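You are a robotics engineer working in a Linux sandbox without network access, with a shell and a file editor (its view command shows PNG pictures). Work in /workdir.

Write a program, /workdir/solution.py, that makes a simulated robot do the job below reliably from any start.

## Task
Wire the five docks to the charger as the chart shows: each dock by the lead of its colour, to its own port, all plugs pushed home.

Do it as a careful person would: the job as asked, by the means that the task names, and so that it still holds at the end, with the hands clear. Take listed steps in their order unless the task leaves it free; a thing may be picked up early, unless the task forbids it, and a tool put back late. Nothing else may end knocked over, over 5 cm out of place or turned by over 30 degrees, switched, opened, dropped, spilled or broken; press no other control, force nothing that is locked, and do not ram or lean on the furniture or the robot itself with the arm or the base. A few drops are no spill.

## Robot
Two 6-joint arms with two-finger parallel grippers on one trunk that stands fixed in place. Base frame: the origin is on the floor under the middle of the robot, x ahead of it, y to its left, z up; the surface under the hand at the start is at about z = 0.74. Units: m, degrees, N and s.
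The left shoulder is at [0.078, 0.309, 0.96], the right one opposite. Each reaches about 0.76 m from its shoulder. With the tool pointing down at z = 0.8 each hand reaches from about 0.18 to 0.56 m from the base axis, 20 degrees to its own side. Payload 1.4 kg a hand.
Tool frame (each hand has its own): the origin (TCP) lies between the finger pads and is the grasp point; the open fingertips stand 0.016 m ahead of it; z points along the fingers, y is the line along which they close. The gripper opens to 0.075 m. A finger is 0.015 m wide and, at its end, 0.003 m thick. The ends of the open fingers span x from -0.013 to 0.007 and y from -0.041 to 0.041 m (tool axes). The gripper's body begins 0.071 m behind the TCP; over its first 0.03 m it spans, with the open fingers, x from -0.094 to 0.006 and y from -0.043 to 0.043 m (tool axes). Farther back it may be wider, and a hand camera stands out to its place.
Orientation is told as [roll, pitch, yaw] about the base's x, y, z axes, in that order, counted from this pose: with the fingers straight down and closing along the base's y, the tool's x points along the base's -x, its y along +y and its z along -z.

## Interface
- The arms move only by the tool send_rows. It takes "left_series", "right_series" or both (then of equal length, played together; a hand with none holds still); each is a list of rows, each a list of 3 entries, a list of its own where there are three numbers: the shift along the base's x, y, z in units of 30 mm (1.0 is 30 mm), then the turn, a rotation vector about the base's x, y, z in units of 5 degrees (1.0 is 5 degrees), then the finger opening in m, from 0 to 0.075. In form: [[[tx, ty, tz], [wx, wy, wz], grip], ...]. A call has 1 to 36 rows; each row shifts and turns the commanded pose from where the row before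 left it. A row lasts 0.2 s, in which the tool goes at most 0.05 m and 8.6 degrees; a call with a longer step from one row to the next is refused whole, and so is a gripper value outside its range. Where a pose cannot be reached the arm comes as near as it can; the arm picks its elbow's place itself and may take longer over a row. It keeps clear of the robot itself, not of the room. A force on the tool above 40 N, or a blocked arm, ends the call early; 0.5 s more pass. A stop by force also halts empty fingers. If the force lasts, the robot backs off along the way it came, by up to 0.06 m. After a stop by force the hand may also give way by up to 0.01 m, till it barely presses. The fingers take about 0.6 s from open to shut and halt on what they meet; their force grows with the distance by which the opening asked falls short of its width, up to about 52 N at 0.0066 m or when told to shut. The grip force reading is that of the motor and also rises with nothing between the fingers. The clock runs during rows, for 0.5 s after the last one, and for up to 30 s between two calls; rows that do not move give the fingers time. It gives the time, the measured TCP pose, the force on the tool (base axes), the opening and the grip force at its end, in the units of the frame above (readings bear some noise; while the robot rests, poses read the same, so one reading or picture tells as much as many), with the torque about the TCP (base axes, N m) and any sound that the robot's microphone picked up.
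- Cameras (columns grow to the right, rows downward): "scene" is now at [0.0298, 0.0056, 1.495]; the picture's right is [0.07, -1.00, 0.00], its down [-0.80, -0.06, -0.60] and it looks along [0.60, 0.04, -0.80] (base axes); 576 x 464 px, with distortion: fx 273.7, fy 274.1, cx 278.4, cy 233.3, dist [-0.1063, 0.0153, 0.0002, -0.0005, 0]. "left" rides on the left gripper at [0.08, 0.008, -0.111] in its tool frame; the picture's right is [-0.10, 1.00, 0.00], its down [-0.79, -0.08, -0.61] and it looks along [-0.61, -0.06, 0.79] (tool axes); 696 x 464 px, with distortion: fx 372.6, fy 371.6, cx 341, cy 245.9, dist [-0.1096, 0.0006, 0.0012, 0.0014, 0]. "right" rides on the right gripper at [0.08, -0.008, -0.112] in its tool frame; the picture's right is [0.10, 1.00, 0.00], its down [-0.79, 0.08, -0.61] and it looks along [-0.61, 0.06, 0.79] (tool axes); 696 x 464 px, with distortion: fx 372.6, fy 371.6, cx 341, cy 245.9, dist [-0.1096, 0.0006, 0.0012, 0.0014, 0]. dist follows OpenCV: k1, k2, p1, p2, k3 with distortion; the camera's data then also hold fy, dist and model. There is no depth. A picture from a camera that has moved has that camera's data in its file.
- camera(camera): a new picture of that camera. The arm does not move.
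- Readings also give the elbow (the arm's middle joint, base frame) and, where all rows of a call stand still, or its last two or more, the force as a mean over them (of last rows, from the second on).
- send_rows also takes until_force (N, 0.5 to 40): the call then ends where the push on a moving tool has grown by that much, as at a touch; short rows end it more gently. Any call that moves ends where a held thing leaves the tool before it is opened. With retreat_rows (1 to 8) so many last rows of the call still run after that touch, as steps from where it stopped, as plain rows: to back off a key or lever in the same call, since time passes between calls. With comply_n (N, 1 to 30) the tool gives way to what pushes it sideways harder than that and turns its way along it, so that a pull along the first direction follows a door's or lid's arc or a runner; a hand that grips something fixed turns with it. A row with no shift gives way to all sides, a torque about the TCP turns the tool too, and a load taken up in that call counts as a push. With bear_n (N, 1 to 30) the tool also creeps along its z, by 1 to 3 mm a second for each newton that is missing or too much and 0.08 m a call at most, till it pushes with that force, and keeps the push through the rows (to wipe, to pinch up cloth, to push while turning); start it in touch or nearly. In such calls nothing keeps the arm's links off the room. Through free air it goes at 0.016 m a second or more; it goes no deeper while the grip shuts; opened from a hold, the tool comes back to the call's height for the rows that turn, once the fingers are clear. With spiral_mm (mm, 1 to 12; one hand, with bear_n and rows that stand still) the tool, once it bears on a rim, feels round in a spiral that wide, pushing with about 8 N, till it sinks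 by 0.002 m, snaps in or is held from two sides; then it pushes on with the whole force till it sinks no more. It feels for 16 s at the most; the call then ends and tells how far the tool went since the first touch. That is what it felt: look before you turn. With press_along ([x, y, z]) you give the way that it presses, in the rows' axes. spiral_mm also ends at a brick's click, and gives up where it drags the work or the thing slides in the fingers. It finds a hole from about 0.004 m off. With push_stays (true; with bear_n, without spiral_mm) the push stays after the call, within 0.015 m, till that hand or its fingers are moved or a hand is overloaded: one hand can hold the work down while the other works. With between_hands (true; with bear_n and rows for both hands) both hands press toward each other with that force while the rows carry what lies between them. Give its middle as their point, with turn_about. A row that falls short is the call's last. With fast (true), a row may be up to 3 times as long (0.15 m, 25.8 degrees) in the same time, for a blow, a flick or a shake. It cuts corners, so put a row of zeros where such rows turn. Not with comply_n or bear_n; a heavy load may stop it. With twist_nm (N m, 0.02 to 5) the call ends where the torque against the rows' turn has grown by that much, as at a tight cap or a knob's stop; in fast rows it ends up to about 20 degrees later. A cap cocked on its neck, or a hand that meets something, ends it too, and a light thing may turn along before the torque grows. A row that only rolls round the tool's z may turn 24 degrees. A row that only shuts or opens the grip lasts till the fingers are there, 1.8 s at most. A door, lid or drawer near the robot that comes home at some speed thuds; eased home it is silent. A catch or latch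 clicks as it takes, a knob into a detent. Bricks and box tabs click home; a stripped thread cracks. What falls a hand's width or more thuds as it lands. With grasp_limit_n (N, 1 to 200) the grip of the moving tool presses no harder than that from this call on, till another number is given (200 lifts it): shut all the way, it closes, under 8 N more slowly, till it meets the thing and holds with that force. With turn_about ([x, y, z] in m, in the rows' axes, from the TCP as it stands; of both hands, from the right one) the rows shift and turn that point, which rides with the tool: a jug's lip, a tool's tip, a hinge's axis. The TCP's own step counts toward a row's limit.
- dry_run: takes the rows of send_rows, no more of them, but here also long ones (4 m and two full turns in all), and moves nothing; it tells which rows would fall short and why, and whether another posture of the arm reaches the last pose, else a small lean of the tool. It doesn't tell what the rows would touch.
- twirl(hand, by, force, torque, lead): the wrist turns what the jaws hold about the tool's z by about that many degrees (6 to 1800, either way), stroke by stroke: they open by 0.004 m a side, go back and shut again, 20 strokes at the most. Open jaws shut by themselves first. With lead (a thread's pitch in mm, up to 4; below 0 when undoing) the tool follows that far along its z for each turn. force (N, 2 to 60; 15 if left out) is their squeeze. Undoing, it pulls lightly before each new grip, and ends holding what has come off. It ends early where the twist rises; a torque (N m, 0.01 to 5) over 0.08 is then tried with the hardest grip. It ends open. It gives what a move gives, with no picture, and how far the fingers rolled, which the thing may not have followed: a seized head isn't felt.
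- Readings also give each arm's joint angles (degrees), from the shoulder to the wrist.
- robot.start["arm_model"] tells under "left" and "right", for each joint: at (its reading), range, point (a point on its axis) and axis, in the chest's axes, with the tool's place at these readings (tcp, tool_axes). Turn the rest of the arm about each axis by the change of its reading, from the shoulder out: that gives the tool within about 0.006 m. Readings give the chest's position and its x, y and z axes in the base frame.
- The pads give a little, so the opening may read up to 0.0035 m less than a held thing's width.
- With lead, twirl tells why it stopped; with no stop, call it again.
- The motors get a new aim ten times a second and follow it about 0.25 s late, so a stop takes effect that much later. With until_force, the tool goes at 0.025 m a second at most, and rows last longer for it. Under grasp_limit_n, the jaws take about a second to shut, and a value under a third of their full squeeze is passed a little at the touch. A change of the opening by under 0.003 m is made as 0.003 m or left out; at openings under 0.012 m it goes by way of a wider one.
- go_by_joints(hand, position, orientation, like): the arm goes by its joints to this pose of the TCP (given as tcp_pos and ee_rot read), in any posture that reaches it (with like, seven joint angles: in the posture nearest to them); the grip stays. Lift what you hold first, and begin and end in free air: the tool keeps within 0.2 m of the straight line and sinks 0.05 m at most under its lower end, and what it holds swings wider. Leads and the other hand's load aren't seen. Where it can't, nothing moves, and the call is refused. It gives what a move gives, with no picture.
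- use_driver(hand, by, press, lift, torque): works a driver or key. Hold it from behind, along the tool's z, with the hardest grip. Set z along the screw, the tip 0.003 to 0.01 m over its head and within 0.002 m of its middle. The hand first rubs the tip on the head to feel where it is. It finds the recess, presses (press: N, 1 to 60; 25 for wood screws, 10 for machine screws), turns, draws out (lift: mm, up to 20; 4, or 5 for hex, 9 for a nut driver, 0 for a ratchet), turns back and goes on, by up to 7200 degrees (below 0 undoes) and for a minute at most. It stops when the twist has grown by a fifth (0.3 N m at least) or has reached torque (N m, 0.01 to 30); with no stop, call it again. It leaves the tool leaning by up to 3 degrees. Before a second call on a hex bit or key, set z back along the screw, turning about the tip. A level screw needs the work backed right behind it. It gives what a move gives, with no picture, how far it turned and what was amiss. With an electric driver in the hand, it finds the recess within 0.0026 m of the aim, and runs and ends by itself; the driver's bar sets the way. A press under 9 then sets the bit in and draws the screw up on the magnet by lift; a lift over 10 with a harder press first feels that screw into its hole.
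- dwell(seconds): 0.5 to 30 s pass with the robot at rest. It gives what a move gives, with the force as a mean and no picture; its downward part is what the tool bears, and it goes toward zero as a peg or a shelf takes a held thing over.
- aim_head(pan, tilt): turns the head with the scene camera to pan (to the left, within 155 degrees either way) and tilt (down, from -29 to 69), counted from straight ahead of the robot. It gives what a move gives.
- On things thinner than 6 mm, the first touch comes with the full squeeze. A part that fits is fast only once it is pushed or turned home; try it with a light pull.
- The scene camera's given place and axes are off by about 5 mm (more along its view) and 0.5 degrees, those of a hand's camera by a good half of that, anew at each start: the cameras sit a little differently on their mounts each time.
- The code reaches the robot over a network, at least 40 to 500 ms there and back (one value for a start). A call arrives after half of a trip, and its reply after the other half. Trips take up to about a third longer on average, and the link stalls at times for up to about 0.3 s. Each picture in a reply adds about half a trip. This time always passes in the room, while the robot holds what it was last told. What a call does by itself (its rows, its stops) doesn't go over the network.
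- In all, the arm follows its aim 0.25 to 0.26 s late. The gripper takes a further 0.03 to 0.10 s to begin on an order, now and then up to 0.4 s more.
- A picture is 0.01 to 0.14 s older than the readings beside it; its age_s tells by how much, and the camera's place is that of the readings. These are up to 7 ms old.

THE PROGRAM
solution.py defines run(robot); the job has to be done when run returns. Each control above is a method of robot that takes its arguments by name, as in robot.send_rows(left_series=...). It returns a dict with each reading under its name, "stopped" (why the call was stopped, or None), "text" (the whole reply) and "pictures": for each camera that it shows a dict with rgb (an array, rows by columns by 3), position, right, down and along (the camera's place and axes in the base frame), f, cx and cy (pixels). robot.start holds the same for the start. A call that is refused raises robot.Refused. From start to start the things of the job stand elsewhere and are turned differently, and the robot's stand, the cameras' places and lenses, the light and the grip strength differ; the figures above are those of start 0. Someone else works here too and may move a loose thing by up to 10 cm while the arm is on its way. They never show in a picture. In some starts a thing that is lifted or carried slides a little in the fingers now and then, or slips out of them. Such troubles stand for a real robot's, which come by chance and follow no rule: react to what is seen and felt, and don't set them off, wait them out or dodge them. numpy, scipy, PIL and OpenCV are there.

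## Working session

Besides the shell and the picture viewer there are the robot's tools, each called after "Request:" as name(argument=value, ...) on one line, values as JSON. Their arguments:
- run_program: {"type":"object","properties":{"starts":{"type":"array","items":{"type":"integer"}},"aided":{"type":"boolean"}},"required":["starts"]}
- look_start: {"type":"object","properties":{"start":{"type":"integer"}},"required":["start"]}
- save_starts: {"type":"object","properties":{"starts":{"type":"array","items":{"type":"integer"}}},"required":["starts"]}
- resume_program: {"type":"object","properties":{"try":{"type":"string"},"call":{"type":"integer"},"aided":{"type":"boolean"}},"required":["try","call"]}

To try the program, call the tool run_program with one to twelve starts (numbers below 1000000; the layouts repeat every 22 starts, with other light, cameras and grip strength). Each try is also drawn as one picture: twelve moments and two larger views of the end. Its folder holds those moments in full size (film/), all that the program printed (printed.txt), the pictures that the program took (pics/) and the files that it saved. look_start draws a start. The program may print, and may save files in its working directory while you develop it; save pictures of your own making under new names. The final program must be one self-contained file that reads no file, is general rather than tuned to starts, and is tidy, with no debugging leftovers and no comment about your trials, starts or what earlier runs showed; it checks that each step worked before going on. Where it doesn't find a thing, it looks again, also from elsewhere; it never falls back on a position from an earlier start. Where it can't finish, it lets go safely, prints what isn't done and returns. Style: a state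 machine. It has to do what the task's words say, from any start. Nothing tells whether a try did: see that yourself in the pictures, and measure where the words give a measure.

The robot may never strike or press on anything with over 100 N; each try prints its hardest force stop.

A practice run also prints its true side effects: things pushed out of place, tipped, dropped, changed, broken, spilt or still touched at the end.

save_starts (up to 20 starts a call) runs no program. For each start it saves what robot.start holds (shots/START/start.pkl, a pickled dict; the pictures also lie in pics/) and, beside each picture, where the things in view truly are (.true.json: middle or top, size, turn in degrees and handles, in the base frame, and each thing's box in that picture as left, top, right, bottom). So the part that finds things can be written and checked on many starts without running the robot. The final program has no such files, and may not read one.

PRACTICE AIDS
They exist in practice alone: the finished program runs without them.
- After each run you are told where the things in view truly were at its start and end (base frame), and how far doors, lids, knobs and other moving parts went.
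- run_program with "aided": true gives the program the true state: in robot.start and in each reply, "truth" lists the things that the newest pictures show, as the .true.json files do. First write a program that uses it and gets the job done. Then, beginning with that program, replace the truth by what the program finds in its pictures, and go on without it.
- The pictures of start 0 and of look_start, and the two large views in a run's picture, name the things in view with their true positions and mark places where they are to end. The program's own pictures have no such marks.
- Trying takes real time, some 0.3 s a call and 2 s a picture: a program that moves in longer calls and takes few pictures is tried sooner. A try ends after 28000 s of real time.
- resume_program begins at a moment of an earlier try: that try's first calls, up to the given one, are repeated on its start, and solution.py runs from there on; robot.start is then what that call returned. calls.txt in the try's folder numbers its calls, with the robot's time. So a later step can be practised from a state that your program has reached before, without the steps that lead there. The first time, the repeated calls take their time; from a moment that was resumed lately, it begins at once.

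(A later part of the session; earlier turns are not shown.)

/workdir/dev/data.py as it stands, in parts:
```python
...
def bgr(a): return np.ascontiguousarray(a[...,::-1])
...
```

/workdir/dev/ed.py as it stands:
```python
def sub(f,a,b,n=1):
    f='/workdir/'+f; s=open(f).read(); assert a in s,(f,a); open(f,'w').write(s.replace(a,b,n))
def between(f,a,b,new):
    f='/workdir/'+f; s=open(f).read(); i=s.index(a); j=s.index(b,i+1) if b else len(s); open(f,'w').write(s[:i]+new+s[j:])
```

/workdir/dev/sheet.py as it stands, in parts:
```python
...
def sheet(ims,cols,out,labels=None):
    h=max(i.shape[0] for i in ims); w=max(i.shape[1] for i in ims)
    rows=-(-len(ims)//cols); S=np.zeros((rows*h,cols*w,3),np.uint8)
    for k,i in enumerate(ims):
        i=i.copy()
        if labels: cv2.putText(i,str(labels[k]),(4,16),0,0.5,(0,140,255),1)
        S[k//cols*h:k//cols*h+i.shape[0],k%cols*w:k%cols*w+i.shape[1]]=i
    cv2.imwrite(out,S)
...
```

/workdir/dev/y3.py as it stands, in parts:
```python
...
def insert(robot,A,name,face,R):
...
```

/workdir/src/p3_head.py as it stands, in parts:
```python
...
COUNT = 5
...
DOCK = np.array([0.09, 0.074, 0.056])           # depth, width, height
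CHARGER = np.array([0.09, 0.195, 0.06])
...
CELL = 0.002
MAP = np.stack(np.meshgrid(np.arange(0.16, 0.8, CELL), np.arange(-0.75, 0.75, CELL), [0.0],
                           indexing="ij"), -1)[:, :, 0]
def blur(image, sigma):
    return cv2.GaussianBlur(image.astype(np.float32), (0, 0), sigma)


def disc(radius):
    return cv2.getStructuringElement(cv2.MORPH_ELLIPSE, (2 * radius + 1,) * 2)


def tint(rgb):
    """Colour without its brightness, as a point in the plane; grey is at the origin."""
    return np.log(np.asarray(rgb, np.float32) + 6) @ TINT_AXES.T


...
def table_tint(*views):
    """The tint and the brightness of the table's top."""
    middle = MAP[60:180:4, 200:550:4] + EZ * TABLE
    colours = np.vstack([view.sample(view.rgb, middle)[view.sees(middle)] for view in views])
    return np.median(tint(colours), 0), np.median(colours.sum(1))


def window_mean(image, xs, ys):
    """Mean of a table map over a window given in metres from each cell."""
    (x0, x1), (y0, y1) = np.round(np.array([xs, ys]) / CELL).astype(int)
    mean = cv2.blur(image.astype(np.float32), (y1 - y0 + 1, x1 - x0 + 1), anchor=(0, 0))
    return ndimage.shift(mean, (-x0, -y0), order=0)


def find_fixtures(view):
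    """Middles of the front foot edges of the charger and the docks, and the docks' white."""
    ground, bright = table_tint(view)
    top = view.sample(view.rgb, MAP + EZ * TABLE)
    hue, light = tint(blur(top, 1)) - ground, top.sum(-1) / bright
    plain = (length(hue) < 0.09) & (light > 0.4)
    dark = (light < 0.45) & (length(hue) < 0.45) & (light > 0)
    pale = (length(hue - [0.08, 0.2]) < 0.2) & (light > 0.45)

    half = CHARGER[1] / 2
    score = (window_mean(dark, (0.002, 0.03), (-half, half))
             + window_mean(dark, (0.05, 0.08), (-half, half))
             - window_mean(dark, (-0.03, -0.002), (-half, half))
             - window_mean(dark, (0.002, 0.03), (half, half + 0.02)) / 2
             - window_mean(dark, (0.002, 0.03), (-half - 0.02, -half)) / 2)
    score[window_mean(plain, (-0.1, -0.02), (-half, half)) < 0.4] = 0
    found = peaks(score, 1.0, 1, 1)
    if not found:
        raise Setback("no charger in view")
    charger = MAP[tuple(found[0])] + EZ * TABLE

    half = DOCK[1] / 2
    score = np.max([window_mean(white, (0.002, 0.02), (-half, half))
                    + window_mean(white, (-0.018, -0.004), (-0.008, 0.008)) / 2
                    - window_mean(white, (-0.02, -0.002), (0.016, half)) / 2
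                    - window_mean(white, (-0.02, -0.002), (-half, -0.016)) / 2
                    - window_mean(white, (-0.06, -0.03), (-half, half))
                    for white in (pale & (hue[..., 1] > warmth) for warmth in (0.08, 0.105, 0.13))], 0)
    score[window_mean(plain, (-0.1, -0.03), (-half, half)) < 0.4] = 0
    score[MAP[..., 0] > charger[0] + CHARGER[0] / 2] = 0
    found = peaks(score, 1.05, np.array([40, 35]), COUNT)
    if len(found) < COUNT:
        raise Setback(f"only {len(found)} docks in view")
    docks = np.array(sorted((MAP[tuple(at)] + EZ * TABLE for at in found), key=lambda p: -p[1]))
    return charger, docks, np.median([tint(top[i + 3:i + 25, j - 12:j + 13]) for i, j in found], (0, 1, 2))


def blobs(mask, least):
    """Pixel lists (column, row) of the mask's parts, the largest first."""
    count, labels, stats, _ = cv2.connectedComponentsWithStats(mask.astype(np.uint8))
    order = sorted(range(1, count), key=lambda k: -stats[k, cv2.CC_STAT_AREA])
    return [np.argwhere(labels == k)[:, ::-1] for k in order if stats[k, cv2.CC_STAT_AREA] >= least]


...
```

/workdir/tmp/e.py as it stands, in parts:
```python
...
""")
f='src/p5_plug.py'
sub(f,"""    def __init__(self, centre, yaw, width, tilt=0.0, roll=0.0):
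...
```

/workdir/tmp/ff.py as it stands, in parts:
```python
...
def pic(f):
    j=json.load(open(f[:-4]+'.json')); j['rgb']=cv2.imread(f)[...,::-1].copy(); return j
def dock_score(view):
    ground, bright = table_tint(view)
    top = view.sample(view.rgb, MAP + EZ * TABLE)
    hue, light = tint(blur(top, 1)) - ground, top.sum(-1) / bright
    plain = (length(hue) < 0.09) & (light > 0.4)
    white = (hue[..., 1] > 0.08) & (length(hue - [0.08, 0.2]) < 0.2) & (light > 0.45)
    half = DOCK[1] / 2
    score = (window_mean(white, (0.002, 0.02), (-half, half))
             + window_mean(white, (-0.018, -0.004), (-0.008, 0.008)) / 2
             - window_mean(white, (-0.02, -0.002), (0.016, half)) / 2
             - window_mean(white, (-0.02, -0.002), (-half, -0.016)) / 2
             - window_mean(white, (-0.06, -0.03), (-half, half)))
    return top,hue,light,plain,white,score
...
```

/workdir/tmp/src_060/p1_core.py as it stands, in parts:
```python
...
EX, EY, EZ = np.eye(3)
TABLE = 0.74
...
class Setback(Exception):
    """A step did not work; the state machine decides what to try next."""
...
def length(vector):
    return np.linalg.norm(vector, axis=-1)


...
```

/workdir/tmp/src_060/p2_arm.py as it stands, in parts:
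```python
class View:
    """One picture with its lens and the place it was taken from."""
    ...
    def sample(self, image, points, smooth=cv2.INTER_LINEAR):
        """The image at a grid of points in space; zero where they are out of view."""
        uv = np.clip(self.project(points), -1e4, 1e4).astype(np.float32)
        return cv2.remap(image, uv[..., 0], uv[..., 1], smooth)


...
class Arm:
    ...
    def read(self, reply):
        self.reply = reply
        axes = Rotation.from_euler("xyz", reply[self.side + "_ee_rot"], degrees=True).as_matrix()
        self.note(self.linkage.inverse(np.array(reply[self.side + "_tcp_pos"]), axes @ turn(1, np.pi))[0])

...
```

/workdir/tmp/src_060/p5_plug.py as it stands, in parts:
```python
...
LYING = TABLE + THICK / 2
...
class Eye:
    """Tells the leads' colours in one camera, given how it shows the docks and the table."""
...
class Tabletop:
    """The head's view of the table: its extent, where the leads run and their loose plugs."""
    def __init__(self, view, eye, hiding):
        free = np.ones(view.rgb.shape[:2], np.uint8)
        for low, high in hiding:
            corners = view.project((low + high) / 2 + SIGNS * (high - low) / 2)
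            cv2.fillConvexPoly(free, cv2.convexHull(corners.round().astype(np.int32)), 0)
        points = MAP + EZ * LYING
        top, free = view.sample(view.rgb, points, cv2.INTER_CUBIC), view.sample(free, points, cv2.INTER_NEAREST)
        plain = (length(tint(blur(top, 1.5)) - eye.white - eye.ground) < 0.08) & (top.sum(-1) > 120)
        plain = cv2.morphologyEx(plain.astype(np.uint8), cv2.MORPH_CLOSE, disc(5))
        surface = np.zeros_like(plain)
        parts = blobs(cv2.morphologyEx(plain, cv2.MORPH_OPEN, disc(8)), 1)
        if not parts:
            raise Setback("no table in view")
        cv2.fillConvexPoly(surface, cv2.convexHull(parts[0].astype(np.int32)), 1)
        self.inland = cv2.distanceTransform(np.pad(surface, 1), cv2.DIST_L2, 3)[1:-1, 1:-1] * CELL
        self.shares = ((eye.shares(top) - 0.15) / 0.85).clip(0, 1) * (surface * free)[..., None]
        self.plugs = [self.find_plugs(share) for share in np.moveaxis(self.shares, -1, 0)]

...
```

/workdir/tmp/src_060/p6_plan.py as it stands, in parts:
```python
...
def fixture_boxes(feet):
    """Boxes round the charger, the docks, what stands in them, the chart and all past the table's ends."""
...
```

View /workdir/tmp/a.png

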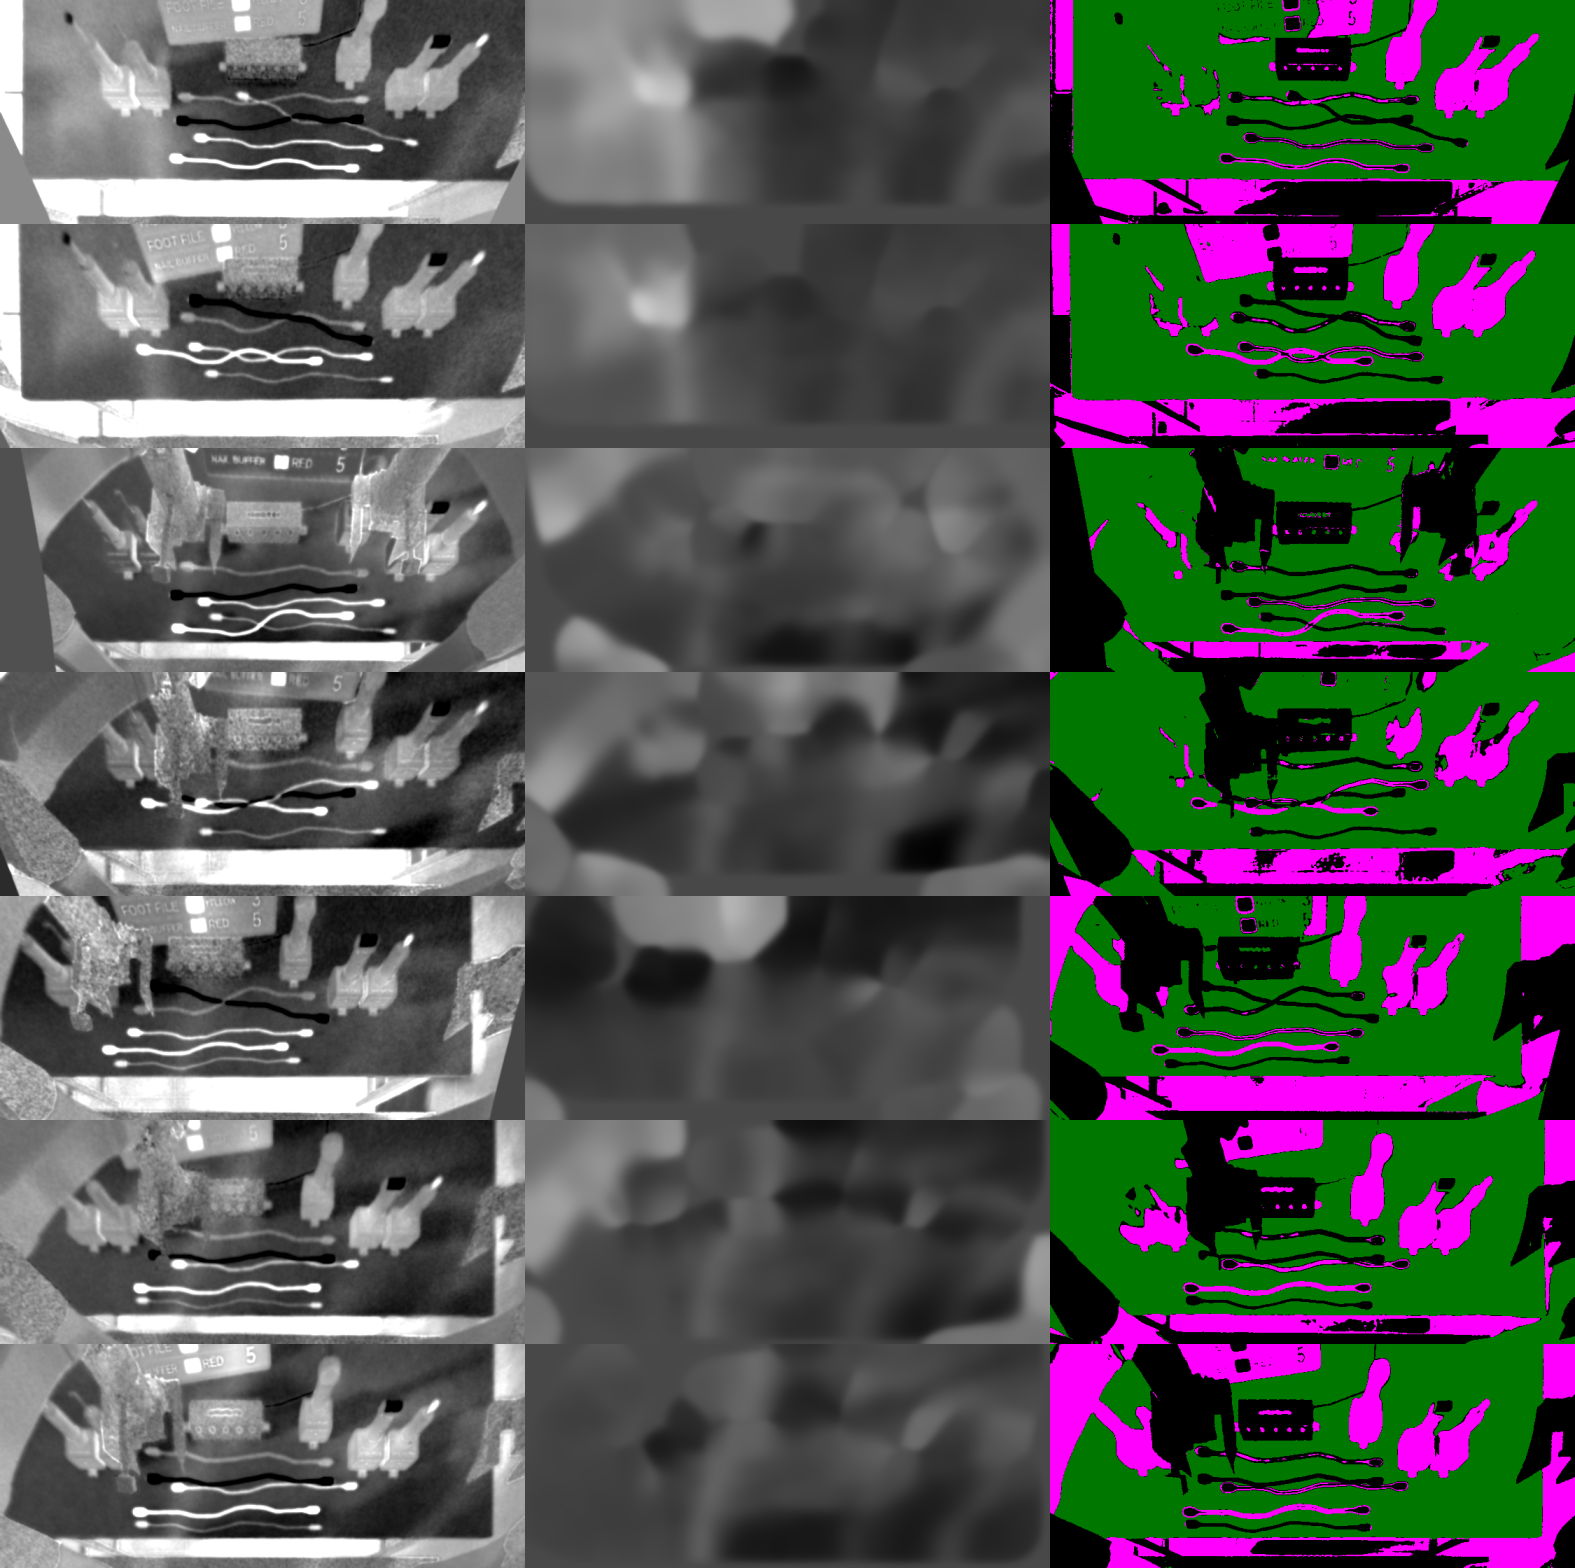

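```bash
cd /workdir && cat dev/ed.py && cp -r src tmp/src_061 && python3 - <<'E'
import sys; sys.path.insert(0,'dev')
from ed import *
sub('src/p3_head.py','''def window_mean(image, xs, ys):''','''def bare(hue):
    """Where tints, counted from the table's usual one, may be the table's in daylight or in shade."""
    return (abs(hue[..., 0] - 0.3 * hue[..., 1]) < 0.06) & (abs(hue[..., 1]) < 0.15)


def window_mean(image, xs, ys):''')
sub('src/p3_head.py','''    plain = (length(hue) < 0.09) & (light > 0.4)
''','''    plain = bare(hue) & (light > 0.4)
''')
sub('src/p3_head.py','''    half = DOCK[1] / 2
    score = np.max([''','''    half = DOCK[1] / 2
    in_front = cv2.medianBlur((hue[..., 1] * 400 + 128).clip(0, 255).astype(np.uint8), 25)
    warmth = hue[..., 1] - (np.roll(in_front, round(0.055 / CELL), 0) - 128.0) / 400 + (top.max(-1) > 250)
    score = np.max([''')
sub('src/p3_head.py','''for white in (pale & (hue[..., 1] > warmth) for warmth in (0.08, 0.105, 0.13))], 0)''','''for white in (pale & (warmth > least) for least in (0.05, 0.08, 0.11))], 0)''')
sub('src/p3_head.py','''    pale = (length(hue - [0.08, 0.2]) < 0.2) & (light > 0.45)''','''    pale = (length(hue - [0.06, 0.18]) < 0.25) & (light > 0.45)''')
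E
cat > tmp/ff2.py <<'E'
exec(open('/workdir/tmp/ff.py').read().split("if __name__")[0])
files=[]
for d in sorted(glob.glob('runs/0[2-9]*_start*')):
    fs=sorted(glob.glob(d+'/pics/00[4-9]_scene.png'))
    if fs and os.path.exists(d+'/pics/000_scene.png') and len(open(d+'/calls.txt').readlines())>20 and open(d+'/calls.txt').readline().startswith('1 '): files.append(fs[0])
seen={}
for f in files: seen[f.split('/')[1].split('_')[1]]=f
print(len(seen))
pk=peaks; last={}
def peaks(score,floor,spacing,most):
    r=pk(score,floor,spacing,most)
    if most==COUNT: last['d']=[float(score[tuple(a)]) for a in pk(score,0,spacing,6)]
    else: last['c']=score.max()
    return r
R=[]
for k,f in seen.items():
    v=View(pic(f))
    try:
        c,d,w=find_fixtures(v)
        rel=(d-c)[:,:2]; rel0=np.array([[-.08,.38],[-.08,.29],[0,-.25],[-.08,-.39],[-.08,-.48]])
        e=rel-rel0; e=abs(e-np.median(e,0)).max()
        g=table_tint(v)[0]-w
    except Setback as s: print(k,s); e=9; g=[0,0]
    row=[last['c'],last['d'][4],last['d'][5],e,*g]; R.append(row)
    if row[1]<1.3 or row[2]>0.95 or e>0.015: print(k,np.round(row,3))
R=np.array(R); print('min',R.min(0).round(3),'max',R.max(0).round(3),'med',np.median(R,0).round(3))
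E
python3 tmp/ff2.py
```

```text
def sub(f,a,b,n=1):
    f='/workdir/'+f; s=open(f).read(); assert a in s,(f,a); open(f,'w').write(s.replace(a,b,n))
def between(f,a,b,new):
    f='/workdir/'+f; s=open(f).read(); i=s.index(a); j=s.index(b,i+1) if b else len(s); open(f,'w').write(s[:i]+new+s[j:])
67
start0 [ 1.676  1.208  0.88   0.006 -0.085 -0.138]
start10 [ 1.74   1.264  1.021  0.008 -0.082 -0.127]
start17 [ 1.609  1.488  0.983  0.004 -0.082 -0.131]
start8 [ 1.545  1.284  0.943  0.004 -0.088 -0.141]
start9 [ 1.553  1.439  0.953  0.006 -0.083 -0.135]
start5 [ 1.742  1.281  1.03   0.008 -0.087 -0.148]
start7 [ 1.641  1.212  0.836  0.008 -0.086 -0.126]
start16 [ 1.605  1.387  0.951  0.006 -0.086 -0.133]
start19 only 4 docks in view
start19 [1.759 1.03  0.966 9.    0.    0.   ]
start110 [ 1.71   1.143  0.865  0.01  -0.085 -0.14 ]
start115 [ 1.647  1.174  0.992  0.006 -0.078 -0.127]
start128 [ 1.633  1.395  0.965  0.006 -0.09  -0.149]
start137 [ 1.713  1.272  0.934  0.008 -0.082 -0.131]
start220 [ 1.665  1.232  0.837  0.016 -0.089 -0.147]
start223 [ 1.58   1.438  0.806  0.016 -0.09  -0.142]
start224 [ 1.552  1.247  0.925  0.012 -0.086 -0.134]
start227 [ 1.588  1.266  0.854  0.008 -0.082 -0.137]
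start234 [ 1.752  1.4    0.978  0.006 -0.09  -0.14 ]
start242 [ 1.734  1.24   0.773  0.002 -0.092 -0.151]
start244 [ 1.613  1.283  0.795  0.006 -0.084 -0.133]
start247 [ 1.725  1.248  0.887  0.008 -0.081 -0.137]
start249 [ 1.555  1.226  0.863  0.012 -0.086 -0.137]
start252 [ 1.744  1.293  1.003  0.004 -0.088 -0.141]
start303 [ 1.686  1.431  0.963  0.008 -0.081 -0.128]
start305 [ 1.641  1.238  0.993  0.018 -0.08  -0.134]
start307 [ 1.478  1.287  0.811  0.012 -0.082 -0.144]
start308 [ 1.701  1.252  0.743  0.014 -0.087 -0.14 ]
start310 [ 1.54   1.236  0.862  0.014 -0.084 -0.135]
min [ 1.478  1.03   0.669  0.002 -0.096 -0.159] max [1.777 1.488 1.03  9.    0.    0.   ] med [ 1.631  1.377  0.869  0.006 -0.085 -0.137]
```

```bash
cd /workdir && cat > tmp/ff4.py <<'E'
exec(open('/workdir/tmp/ff2.py').read().split("R=[]")[0])
ims=[]
for k in sys.argv[1:]:
    v=View(pic(seen['start'+k]))
    ground, bright = table_tint(v)
    top = v.sample(v.rgb, MAP + EZ * TABLE)
    hue, light = tint(blur(top, 1)) - ground, top.sum(-1) / bright
    in_front = cv2.medianBlur((hue[..., 1] * 400 + 128).clip(0, 255).astype(np.uint8), 25)
    warmth = hue[..., 1] - (np.roll(in_front, round(0.055 / CELL), 0) - 128.0) / 400 + (top.max(-1) > 250)
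    G=lambda a:np.dstack([((a+.1)/.35).clip(0,1)*255]*3).astype(np.uint8)
    pale = (length(hue - [0.06, 0.18]) < 0.25) & (light > 0.45)
    row=[bgr(top),G(hue[...,0]+.0),(np.dstack([pale&(warmth>t) for t in (.05,.08,.11)])*255).astype(np.uint8)]
    ims+=[np.ascontiguousarray(a[250:30:-1,650:80:-1]) for a in row]
sheet(ims,3,'tmp/a.png')
E
python3 tmp/ff4.py 19 110 115 0 308 10
```

```text
67
```

View /workdir/tmp/a.png

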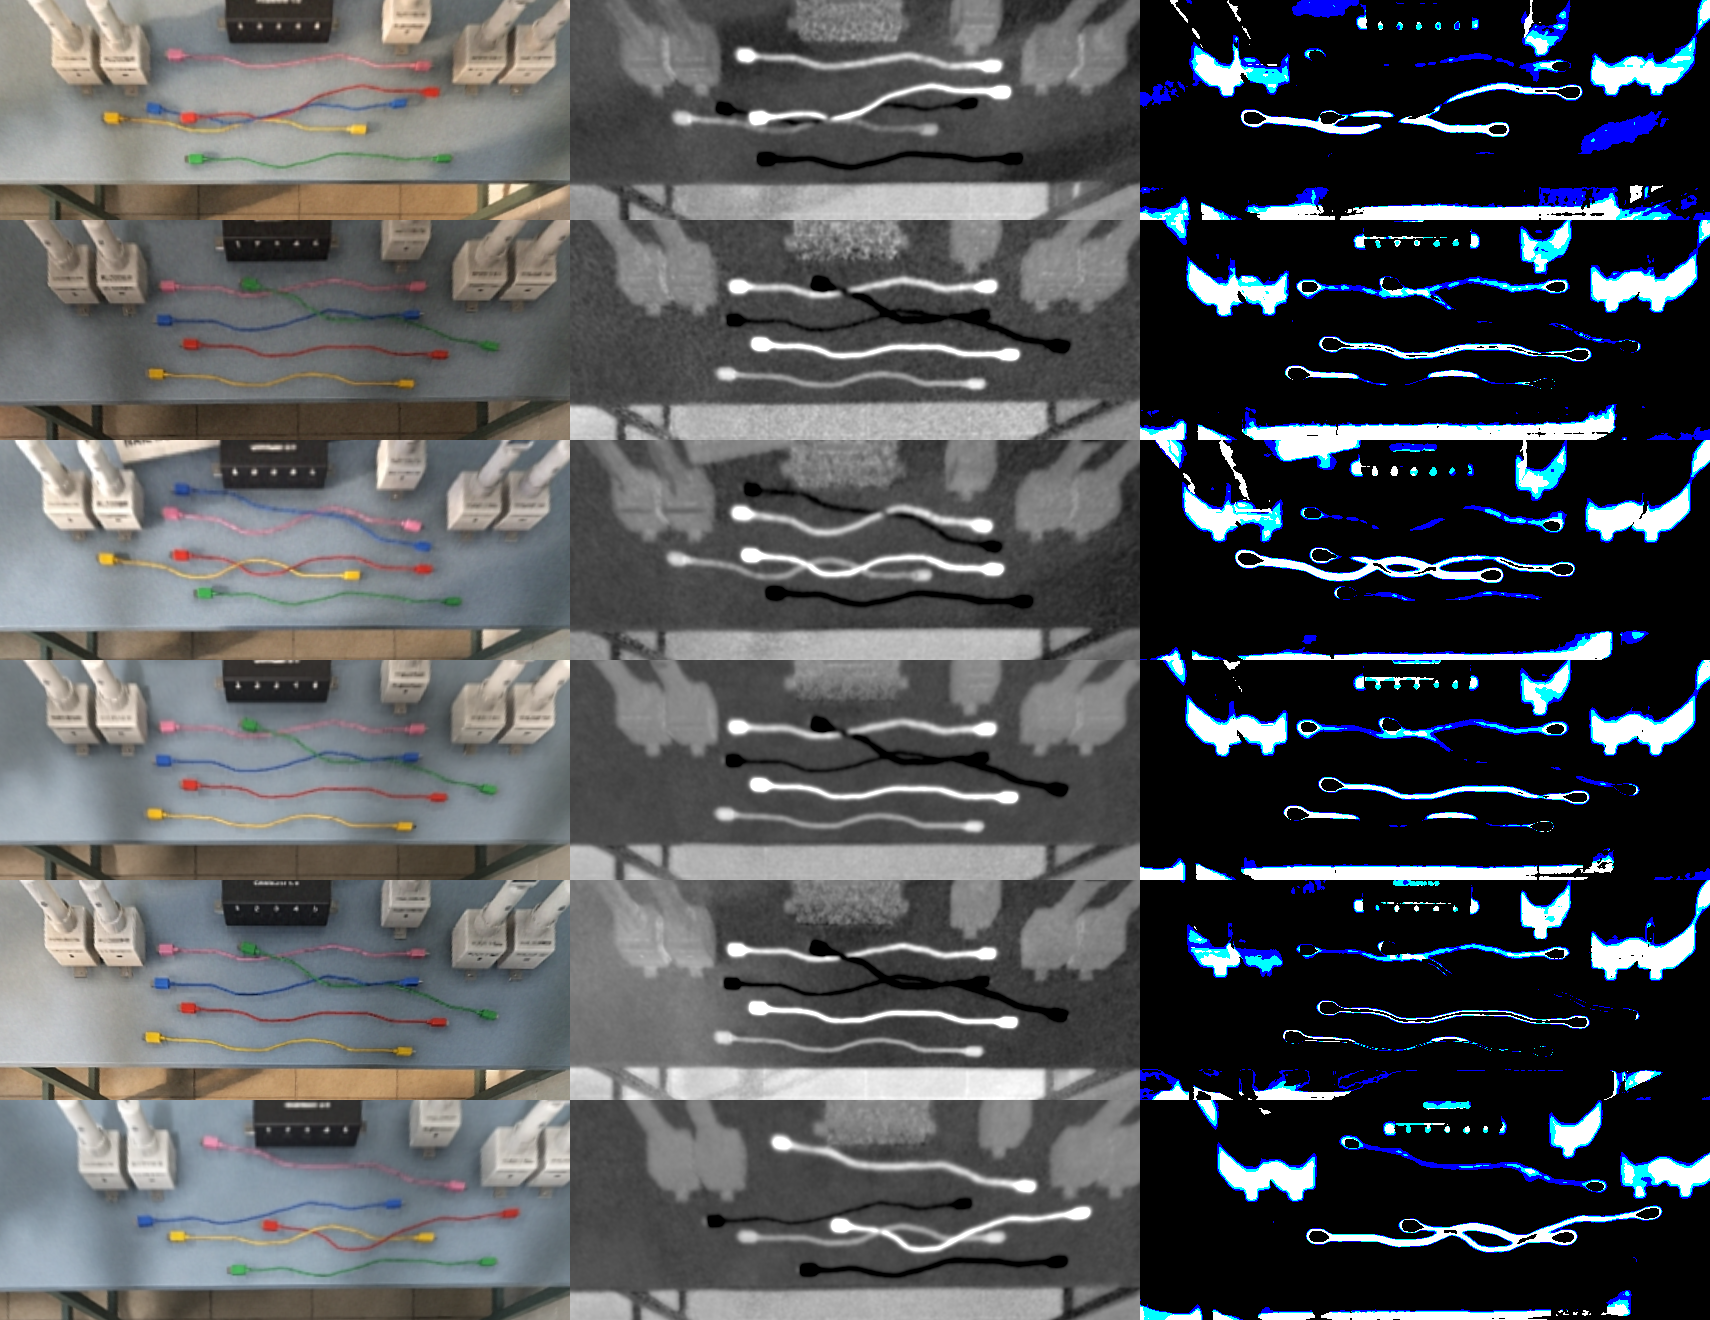

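```bash
cd /workdir && cat > tmp/ff5.py <<'E'
exec(open('/workdir/tmp/ff2.py').read().split("pk=peaks")[0])
D={}
for k,f in seen.items():
    v=View(pic(f)); ground, bright = table_tint(v)
    top = v.sample(v.rgb, MAP + EZ * TABLE)
    D[k]=(top,tint(blur(top, 1)) - ground, top.sum(-1) / bright)
rel0=np.array([[-.08,.38],[-.08,.29],[0,-.25],[-.08,-.39],[-.08,-.48]])
def sc(top,hue,light,w,ths,viv,dil,deep,shift):
    f=hue@np.array(w,np.float32)
    in_front = cv2.medianBlur((f * 400 + 128).clip(0, 255).astype(np.uint8), 25)
    warmth = f - (np.roll(in_front, round(shift / CELL), 0) - 128.0) / 400 + (top.max(-1) > 250)
    vivid=cv2.dilate((length(hue-[0.06,0.14])>viv).astype(np.uint8),disc(dil))
    pale=(vivid==0)&(light>0.45)
    half = DOCK[1] / 2
    score = np.max([window_mean(white, (0.002, deep), (-half, half))
                    + window_mean(white, (-0.018, -0.004), (-0.008, 0.008)) / 2
                    - window_mean(white, (-0.02, -0.002), (0.016, half)) / 2
                    - window_mean(white, (-0.02, -0.002), (-half, -0.016)) / 2
                    - window_mean(white, (-0.06, -0.03), (-half, half))
                    for white in (pale & (warmth > least) for least in ths)], 0)
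    score[window_mean(bare(hue)&(light>0.4), (-0.1, -0.03), (-half, half)) < 0.4] = 0
    score[MAP[...,0]>0.62]=0
    p=peaks(score,0,np.array([40,35]),6)
    d=np.array(sorted((MAP[tuple(a)][:2] for a in p[:5]),key=lambda p:-p[1])); e=d-rel0
    return score[tuple(p[4])],score[tuple(p[5])],abs(e-np.median(e,0)).max()
for par in [((1,.4),(.05,.075,.1),.25,3,.02,.055),((1,.4),(.05,.075,.1),.25,3,.03,.06),((1,.4),(.05,.075,.1),.3,4,.03,.06),((1,.4),(.075,),.3,4,.03,.06),
            ((1,.4),(.05,.075,.1),.3,4,.04,.07),((1,.15),(.04,.055,.07),.3,4,.03,.06),((1,1),(.08,.11,.14),.3,4,.03,.06),((1,.4),(.05,.075,.1),.22,4,.03,.06)]:
    R=np.array([sc(*d,*par) for d in D.values()]); K=list(D)
    print(par,'min5',np.sort(R[:,0])[:3].round(2),K[R[:,0].argmin()],'max6',np.sort(R[:,1])[-3:].round(2),K[R[:,1].argmax()],'err',R[:,2].max().round(3),R[:,2].mean().round(4))
E
python3 tmp/ff5.py
```

```text
67
((1, 0.4), (0.05, 0.075, 0.1), 0.25, 3, 0.02, 0.055) min5 [0.93 0.98 0.98] start310 max6 [1.08 1.12 1.18] start229 err 0.446 0.0214
((1, 0.4), (0.05, 0.075, 0.1), 0.25, 3, 0.03, 0.06) min5 [0.91 0.95 0.96] start310 max6 [1.09 1.18 1.22] start229 err 0.446 0.021
((1, 0.4), (0.05, 0.075, 0.1), 0.3, 4, 0.03, 0.06) min5 [0.91 0.91 0.96] start310 max6 [1.12 1.18 1.22] start229 err 0.446 0.0209
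((1, 0.4), (0.075,), 0.3, 4, 0.03, 0.06) min5 [0.75 0.82 0.84] start310 max6 [1.05 1.07 1.15] start229 err 0.446 0.0187
((1, 0.4), (0.05, 0.075, 0.1), 0.3, 4, 0.04, 0.07) min5 [0.74 0.79 0.9 ] start0 max6 [1.13 1.22 1.24] start229 err 0.444 0.0208
((1, 0.15), (0.04, 0.055, 0.07), 0.3, 4, 0.03, 0.06) min5 [0.78 0.86 0.86] start310 max6 [1.12 1.18 1.2 ] start229 err 0.444 0.0237
((1, 1), (0.08, 0.11, 0.14), 0.3, 4, 0.03, 0.06) min5 [0.91 0.92 0.97] start110 max6 [1.07 1.16 1.2 ] start229 err 0.444 0.017
((1, 0.4), (0.05, 0.075, 0.1), 0.22, 4, 0.03, 0.06) min5 [0.9  0.96 0.97] start305 max6 [1.09 1.18 1.22] start229 err 0.446 0.0202
```

```bash
cd /workdir && python3 - <<'E'
s=open('tmp/ff5.py').read()
s=s.replace("    return score[tuple(p[4])]","    global W; W=(np.dstack([pale&(warmth>t) for t in ths])*255).astype(np.uint8); W[vivid>0]=(0,0,120)\n    for a in p: cv2.circle(W,tuple(int(x) for x in a[::-1]),3,(0,255,0),-1)\n    print([(MAP[tuple(a)][:2].round(2).tolist(),round(float(score[tuple(a)]),2)) for a in p])\n    return score[tuple(p[4])]")
s=s.split("for par in")[0]+'''
ims=[]
for k in sys.argv[1:]:
    d=D['start'+k]; sc(*d,(1,.4),(.05,.075,.1),.3,4,.02,.055)
    ims+=[np.ascontiguousarray(a[260:30:-1,::-1]) for a in (bgr(d[0]),W)]
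sheet(ims,2,'tmp/a.png')
'''
open('tmp/ff6.py','w').write(s)
E
python3 tmp/ff6.py 310 229 110 305
```

```text
67
[([0.5, -0.34], 1.5), ([0.5, -0.25], 1.5), ([0.5, 0.44], 1.49), ([0.5, 0.53], 1.39), ([0.53, -0.09], 0.93), ([0.54, 0.0], 0.9)]
[([0.4, -0.34], 1.5), ([0.4, -0.43], 1.5), ([0.39, 0.34], 1.5), ([0.47, -0.2], 1.49), ([0.39, 0.43], 1.49), ([0.61, 0.17], 1.18)]
[([0.5, -0.49], 1.48), ([0.49, 0.29], 1.48), ([0.5, -0.39], 1.47), ([0.49, 0.38], 1.41), ([0.52, -0.14], 1.03), ([0.51, -0.21], 1.0)]
[([0.51, 0.31], 1.49), ([0.5, -0.47], 1.48), ([0.5, -0.38], 1.48), ([0.51, 0.4], 1.43), ([0.28, 0.75], 0.99), ([0.53, 0.03], 0.92)]
```

View /workdir/tmp/a.png

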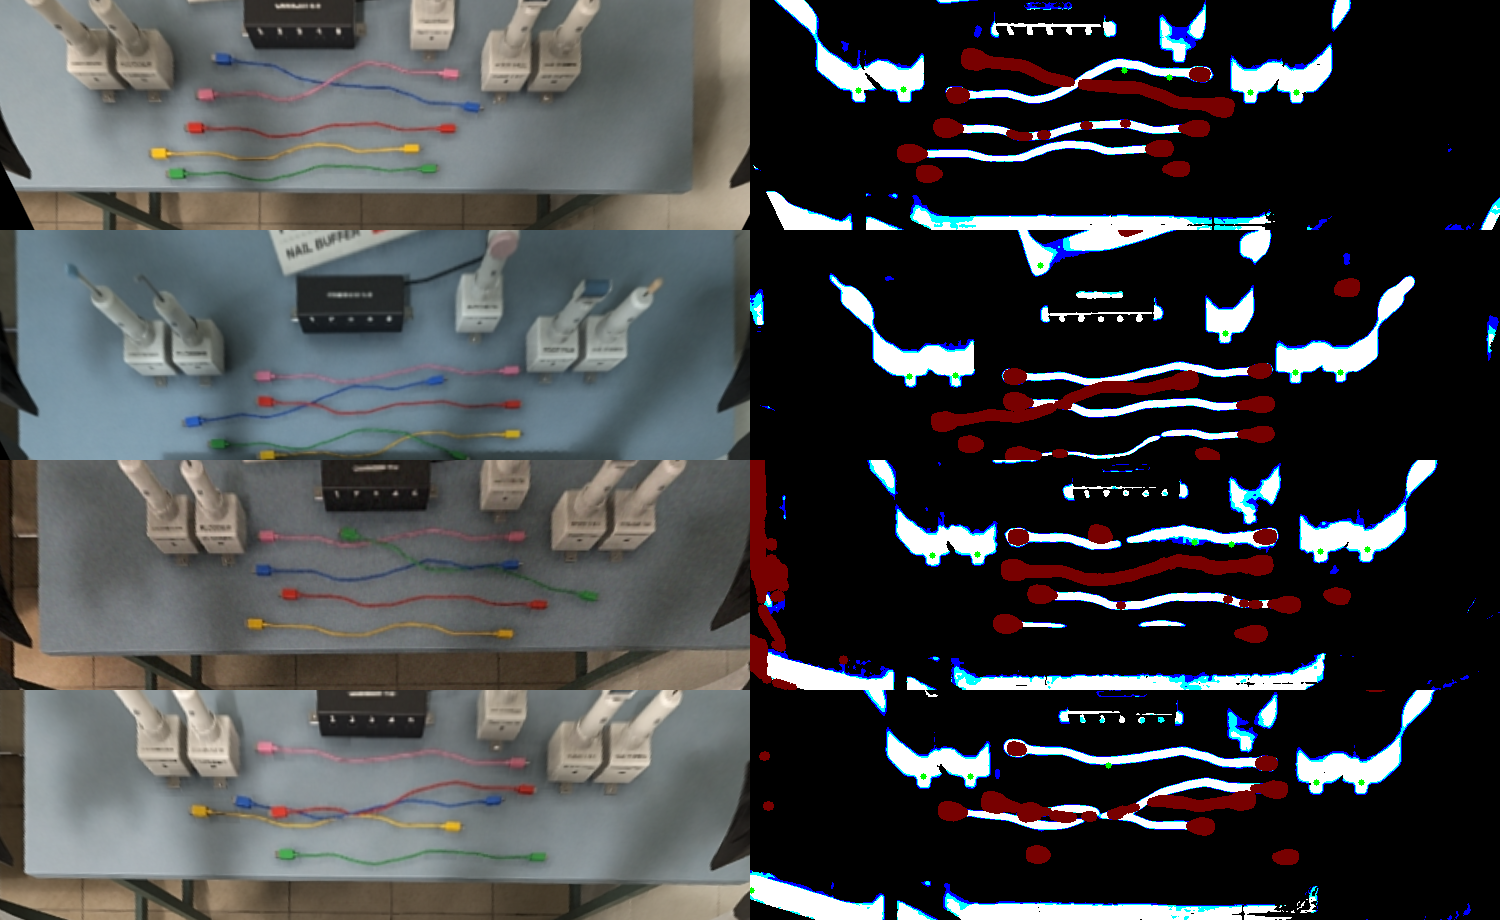

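```bash
cd /workdir && cat > tmp/ff5.py <<'E'
exec(open('/workdir/tmp/ff2.py').read().split("pk=peaks")[0])
D={}
for k,f in seen.items():
    v=View(pic(f)); ground, bright = table_tint(v)
    top = v.sample(v.rgb, MAP + EZ * TABLE)
    D[k]=(top,tint(blur(top, 1)) - ground, top.sum(-1) / bright,find_fixtures.__globals__['_ch'](v) if 0 else None)
def charger_x(hue,light):
    dark = (light < 0.45) & (length(hue) < 0.45) & (light > 0); half = CHARGER[1] / 2
    score = (window_mean(dark, (0.002, 0.03), (-half, half)) + window_mean(dark, (0.05, 0.08), (-half, half)) - window_mean(dark, (-0.03, -0.002), (-half, half))
             - window_mean(dark, (0.002, 0.03), (half, half + 0.02)) / 2 - window_mean(dark, (0.002, 0.03), (-half - 0.02, -half)) / 2)
    score[window_mean(bare(hue)&(light>0.4), (-0.1, -0.02), (-half, half)) < 0.4] = 0
    return MAP[tuple(peaks(score,1,1,1)[0])][0]
D={k:(*d[:3],charger_x(*d[1:3])) for k,d in D.items()}
rel0=np.array([[-.08,.38],[-.08,.29],[0,-.25],[-.08,-.39],[-.08,-.48]])
def sc(top,hue,light,cx,w,ths,viv,op,med,shift):
    f=hue@np.array(w,np.float32)
    in_front = cv2.medianBlur((f * 400 + 128).clip(0, 255).astype(np.uint8), med)
    warmth = f - (np.roll(in_front, round(shift / CELL), 0) - 128.0) / 400 + (top.max(-1) > 250)
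    pale=(length(hue-[0.08,0.18])<viv)&(light>0.45)
    half = DOCK[1] / 2
    S=[]
    for least in ths:
        white=cv2.morphologyEx((pale & (warmth > least)).astype(np.uint8),cv2.MORPH_OPEN,disc(op))
        thick=cv2.morphologyEx(white,cv2.MORPH_OPEN,disc(5))
        S.append(window_mean(white, (0.002, 0.02), (-half, half))/2+window_mean(thick, (0.002, 0.02), (-half, half))/2
                    + window_mean(white, (-0.018, -0.004), (-0.008, 0.008)) / 2
                    - window_mean(white, (-0.02, -0.002), (0.016, half)) / 2
                    - window_mean(white, (-0.02, -0.002), (-half, -0.016)) / 2
                    - window_mean(thick, (-0.06, -0.03), (-half, half)))
    score=np.max(S,0)
    score[window_mean(bare(hue)&(light>0.4), (-0.1, -0.03), (-half, half)) < 0.4] = 0
    score[MAP[...,0]>cx+0.045]=0
    p=peaks(score,0,np.array([40,35]),6)
    d=np.array(sorted((MAP[tuple(a)][:2] for a in p[:5]),key=lambda p:-p[1])); e=d-rel0
    return score[tuple(p[4])],score[tuple(p[5])],abs(e-np.median(e,0)).max()
for par in [((0,1),(.05,.08,.11),.2,0,25,.055),((0,1),(.05,.08,.11),.2,0,35,.07),((0,1),(.05,.08,.11),.25,0,35,.07),((0,1),(.04,.06,.08,.11),.2,0,35,.07),((0,1),(.05,.08,.11),.2,2,35,.07),
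  ((.5,1),(.06,.09,.12),.2,0,35,.07),((1,1),(.08,.11,.14),.2,0,35,.07),((1,1),(.08,.11,.14),.2,0,45,.08),((0,1),(.05,.08,.11),.2,0,45,.08)]:
    R=np.array([sc(*d,*par) for d in D.values()]); K=list(D)
    print(par,'min5',np.sort(R[:,0])[:3].round(2),K[R[:,0].argmin()],'max6',np.sort(R[:,1])[-3:].round(2),K[R[:,1].argmax()],'err',R[:,2].max().round(3),R[:,2].mean().round(4))
E
python3 tmp/ff5.py
```

```text
67
((0, 1), (0.05, 0.08, 0.11), 0.2, 0, 25, 0.055) min5 [1.24 1.28 1.33] start19 max6 [0.98 0.99 0.99] start17 err 0.016 0.007
((0, 1), (0.05, 0.08, 0.11), 0.2, 0, 35, 0.07) min5 [1.35 1.35 1.36] start302 max6 [0.99 1.02 1.05] start17 err 0.016 0.0072
((0, 1), (0.05, 0.08, 0.11), 0.25, 0, 35, 0.07) min5 [1.35 1.35 1.36] start302 max6 [1.02 1.04 1.05] start17 err 0.016 0.0072
((0, 1), (0.04, 0.06, 0.08, 0.11), 0.2, 0, 35, 0.07) min5 [1.35 1.36 1.36] start310 max6 [1.05 1.05 1.12] start5 err 0.018 0.0072
((0, 1), (0.05, 0.08, 0.11), 0.2, 2, 35, 0.07) min5 [1.34 1.35 1.35] start308 max6 [0.99 1.05 1.08] start5 err 0.016 0.0074
((0.5, 1), (0.06, 0.09, 0.12), 0.2, 0, 35, 0.07) min5 [1.34 1.36 1.36] start19 max6 [0.99 1.04 1.07] start5 err 0.016 0.0073
((1, 1), (0.08, 0.11, 0.14), 0.2, 0, 35, 0.07) min5 [1.32 1.36 1.36] start19 max6 [0.99 0.99 1.04] start17 err 0.016 0.0072
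((1, 1), (0.08, 0.11, 0.14), 0.2, 0, 45, 0.08) min5 [1.36 1.36 1.37] start302 max6 [0.99 1.05 1.11] start5 err 0.016 0.0071
((0, 1), (0.05, 0.08, 0.11), 0.2, 0, 45, 0.08) min5 [1.35 1.36 1.36] start310 max6 [0.99 1.05 1.09] start5 err 0.016 0.0074
```

```bash
cd /workdir && python3 - <<'E'
import sys; sys.path.insert(0,'dev')
from ed import *
between('src/p3_head.py','def find_fixtures(view):','def blobs(','''def dock_score(white):
    """How well each cell fits the front edge of a white box with a tab before it."""
    half, thick = DOCK[1] / 2, cv2.morphologyEx(white.astype(np.uint8), cv2.MORPH_OPEN, disc(5))
    return (window_mean(white + thick, (0.002, 0.02), (-half, half))
            + window_mean(white, (-0.018, -0.004), (-0.008, 0.008))
            - window_mean(white, (-0.02, -0.002), (0.016, half))
            - window_mean(white, (-0.02, -0.002), (-half, -0.016))
            - window_mean(thick, (-0.06, -0.03), (-half, half)) * 2) / 2


def find_fixtures(view):
    """Middles of the front foot edges of the charger and the docks, and the docks' white."""
    ground, bright = table_tint(view)
    top = view.sample(view.rgb, MAP + EZ * TABLE)
    hue, light = tint(blur(top, 1)) - ground, top.sum(-1) / bright
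    plain = bare(hue) & (light > 0.4)
    dark = (light < 0.45) & (length(hue) < 0.45) & (light > 0)
    pale = (length(hue - [0.08, 0.18]) < 0.22) & (light > 0.45)

    half = CHARGER[1] / 2
    score = (window_mean(dark, (0.002, 0.03), (-half, half))
             + window_mean(dark, (0.05, 0.08), (-half, half))
             - window_mean(dark, (-0.03, -0.002), (-half, half))
             - window_mean(dark, (0.002, 0.03), (half, half + 0.02)) / 2
             - window_mean(dark, (0.002, 0.03), (-half - 0.02, -half)) / 2)
    score[window_mean(plain, (-0.1, -0.02), (-half, half)) < 0.4] = 0
    found = peaks(score, 1.0, 1, 1)
    if not found:
        raise Setback("no charger in view")
    charger = MAP[tuple(found[0])] + EZ * TABLE

    # A dock is warmer in tint than the table before it, in whatever light; or it is burnt out.
    before = cv2.medianBlur((hue[..., 1] * 400 + 128).clip(0, 255).astype(np.uint8), 35)
    warmth = hue[..., 1] - (np.roll(before, 35, 0) - 128.0) / 400 + (top.max(-1) > 250)
    score = np.max([dock_score(pale & (warmth > least)) for least in (0.05, 0.08, 0.11)], 0)
    score[window_mean(plain, (-0.1, -0.03), (-DOCK[1] / 2, DOCK[1] / 2)) < 0.4] = 0
    score[MAP[..., 0] > charger[0] + CHARGER[0] / 2] = 0
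    found = peaks(score, 1.1, np.array([40, 35]), COUNT)
    if len(found) < COUNT:
        raise Setback(f"only {len(found)} docks in view")
    docks = np.array(sorted((MAP[tuple(at)] + EZ * TABLE for at in found), key=lambda p: -p[1]))
    return charger, docks, np.median([tint(top[i + 3:i + 25, j - 12:j + 13]) for i, j in found], (0, 1, 2))


''')
sub('src/p5_plug.py','''        plain = (length(tint(blur(top, 1.5)) - eye.white - eye.ground) < 0.08) & (top.sum(-1) > 120)
''','''        plain = bare(tint(blur(top, 1.5)) - eye.white - eye.ground) & (top.sum(-1) > 120)
''')
sub('src/p5_plug.py','''        self.inland =''','''        surface[:int(np.median([column.argmax() for column in plain.T * surface.T if column.any()]))] = 0
        self.inland =''')
E
sed -i 's/^def dock_score(view):/def dock_score0(view):/' tmp/ff.py
cat >> tmp/ff2.py <<'E'
ims=[];F=[]
for k,f in seen.items():
    v=View(pic(f)); c,d,w=find_fixtures(v); eye=Eye(w,table_tint(v)[0])
    T=Tabletop(v,eye,fixture_boxes(np.vstack([d,c])))
    s=T.inland>0; cols=s.any(0); fr=s.argmax(0)[cols]
    F.append([MAP[int(np.median(fr)),0,0]-c[0],MAP[fr.min(),0,0]-c[0],MAP[0,cols,1].min()-c[1],MAP[0,cols,1].max()-c[1],sum(len(p) for p in T.plugs)])
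    top=v.sample(v.rgb,MAP+EZ*LYING).copy(); top[(T.inland>0)&(T.inland<0.008)]=(255,0,0)
    a=cv2.resize(bgr(top)[::-1,::-1],(250,107),interpolation=cv2.INTER_AREA); cv2.putText(a,k[5:],(3,14),0,0.5,(0,255,0),1); ims.append(a)
F=np.array(F); print(F.min(0),F.max(0),np.median(F,0)); sheet(ims,7,'tmp/a.png')
E
python3 tmp/ff2.py
```

```text
67
start17 [ 1.609  1.481  1.054  0.004 -0.082 -0.132]
start3 [ 1.601  1.416  0.975  0.006 -0.087 -0.138]
start9 [ 1.553  1.421  0.993  0.006 -0.083 -0.135]
start5 [ 1.742  1.482  1.021  0.006 -0.086 -0.147]
start19 [ 1.759  1.373  1.134  0.002 -0.082 -0.127]
start223 [ 1.58   1.424  0.619  0.016 -0.09  -0.142]
start305 [ 1.641  1.418  0.993  0.016 -0.08  -0.134]
min [ 1.478  1.351  0.477  0.002 -0.096 -0.159] max [ 1.777  1.486  1.134  0.016 -0.07  -0.105] med [ 1.631  1.412  0.693  0.006 -0.085 -0.137]
[-0.362 -0.362 -0.856  0.588 10.   ] [-0.276 -0.276 -0.688  0.724 11.   ] [-0.284 -0.284 -0.758  0.668 10.   ]
```

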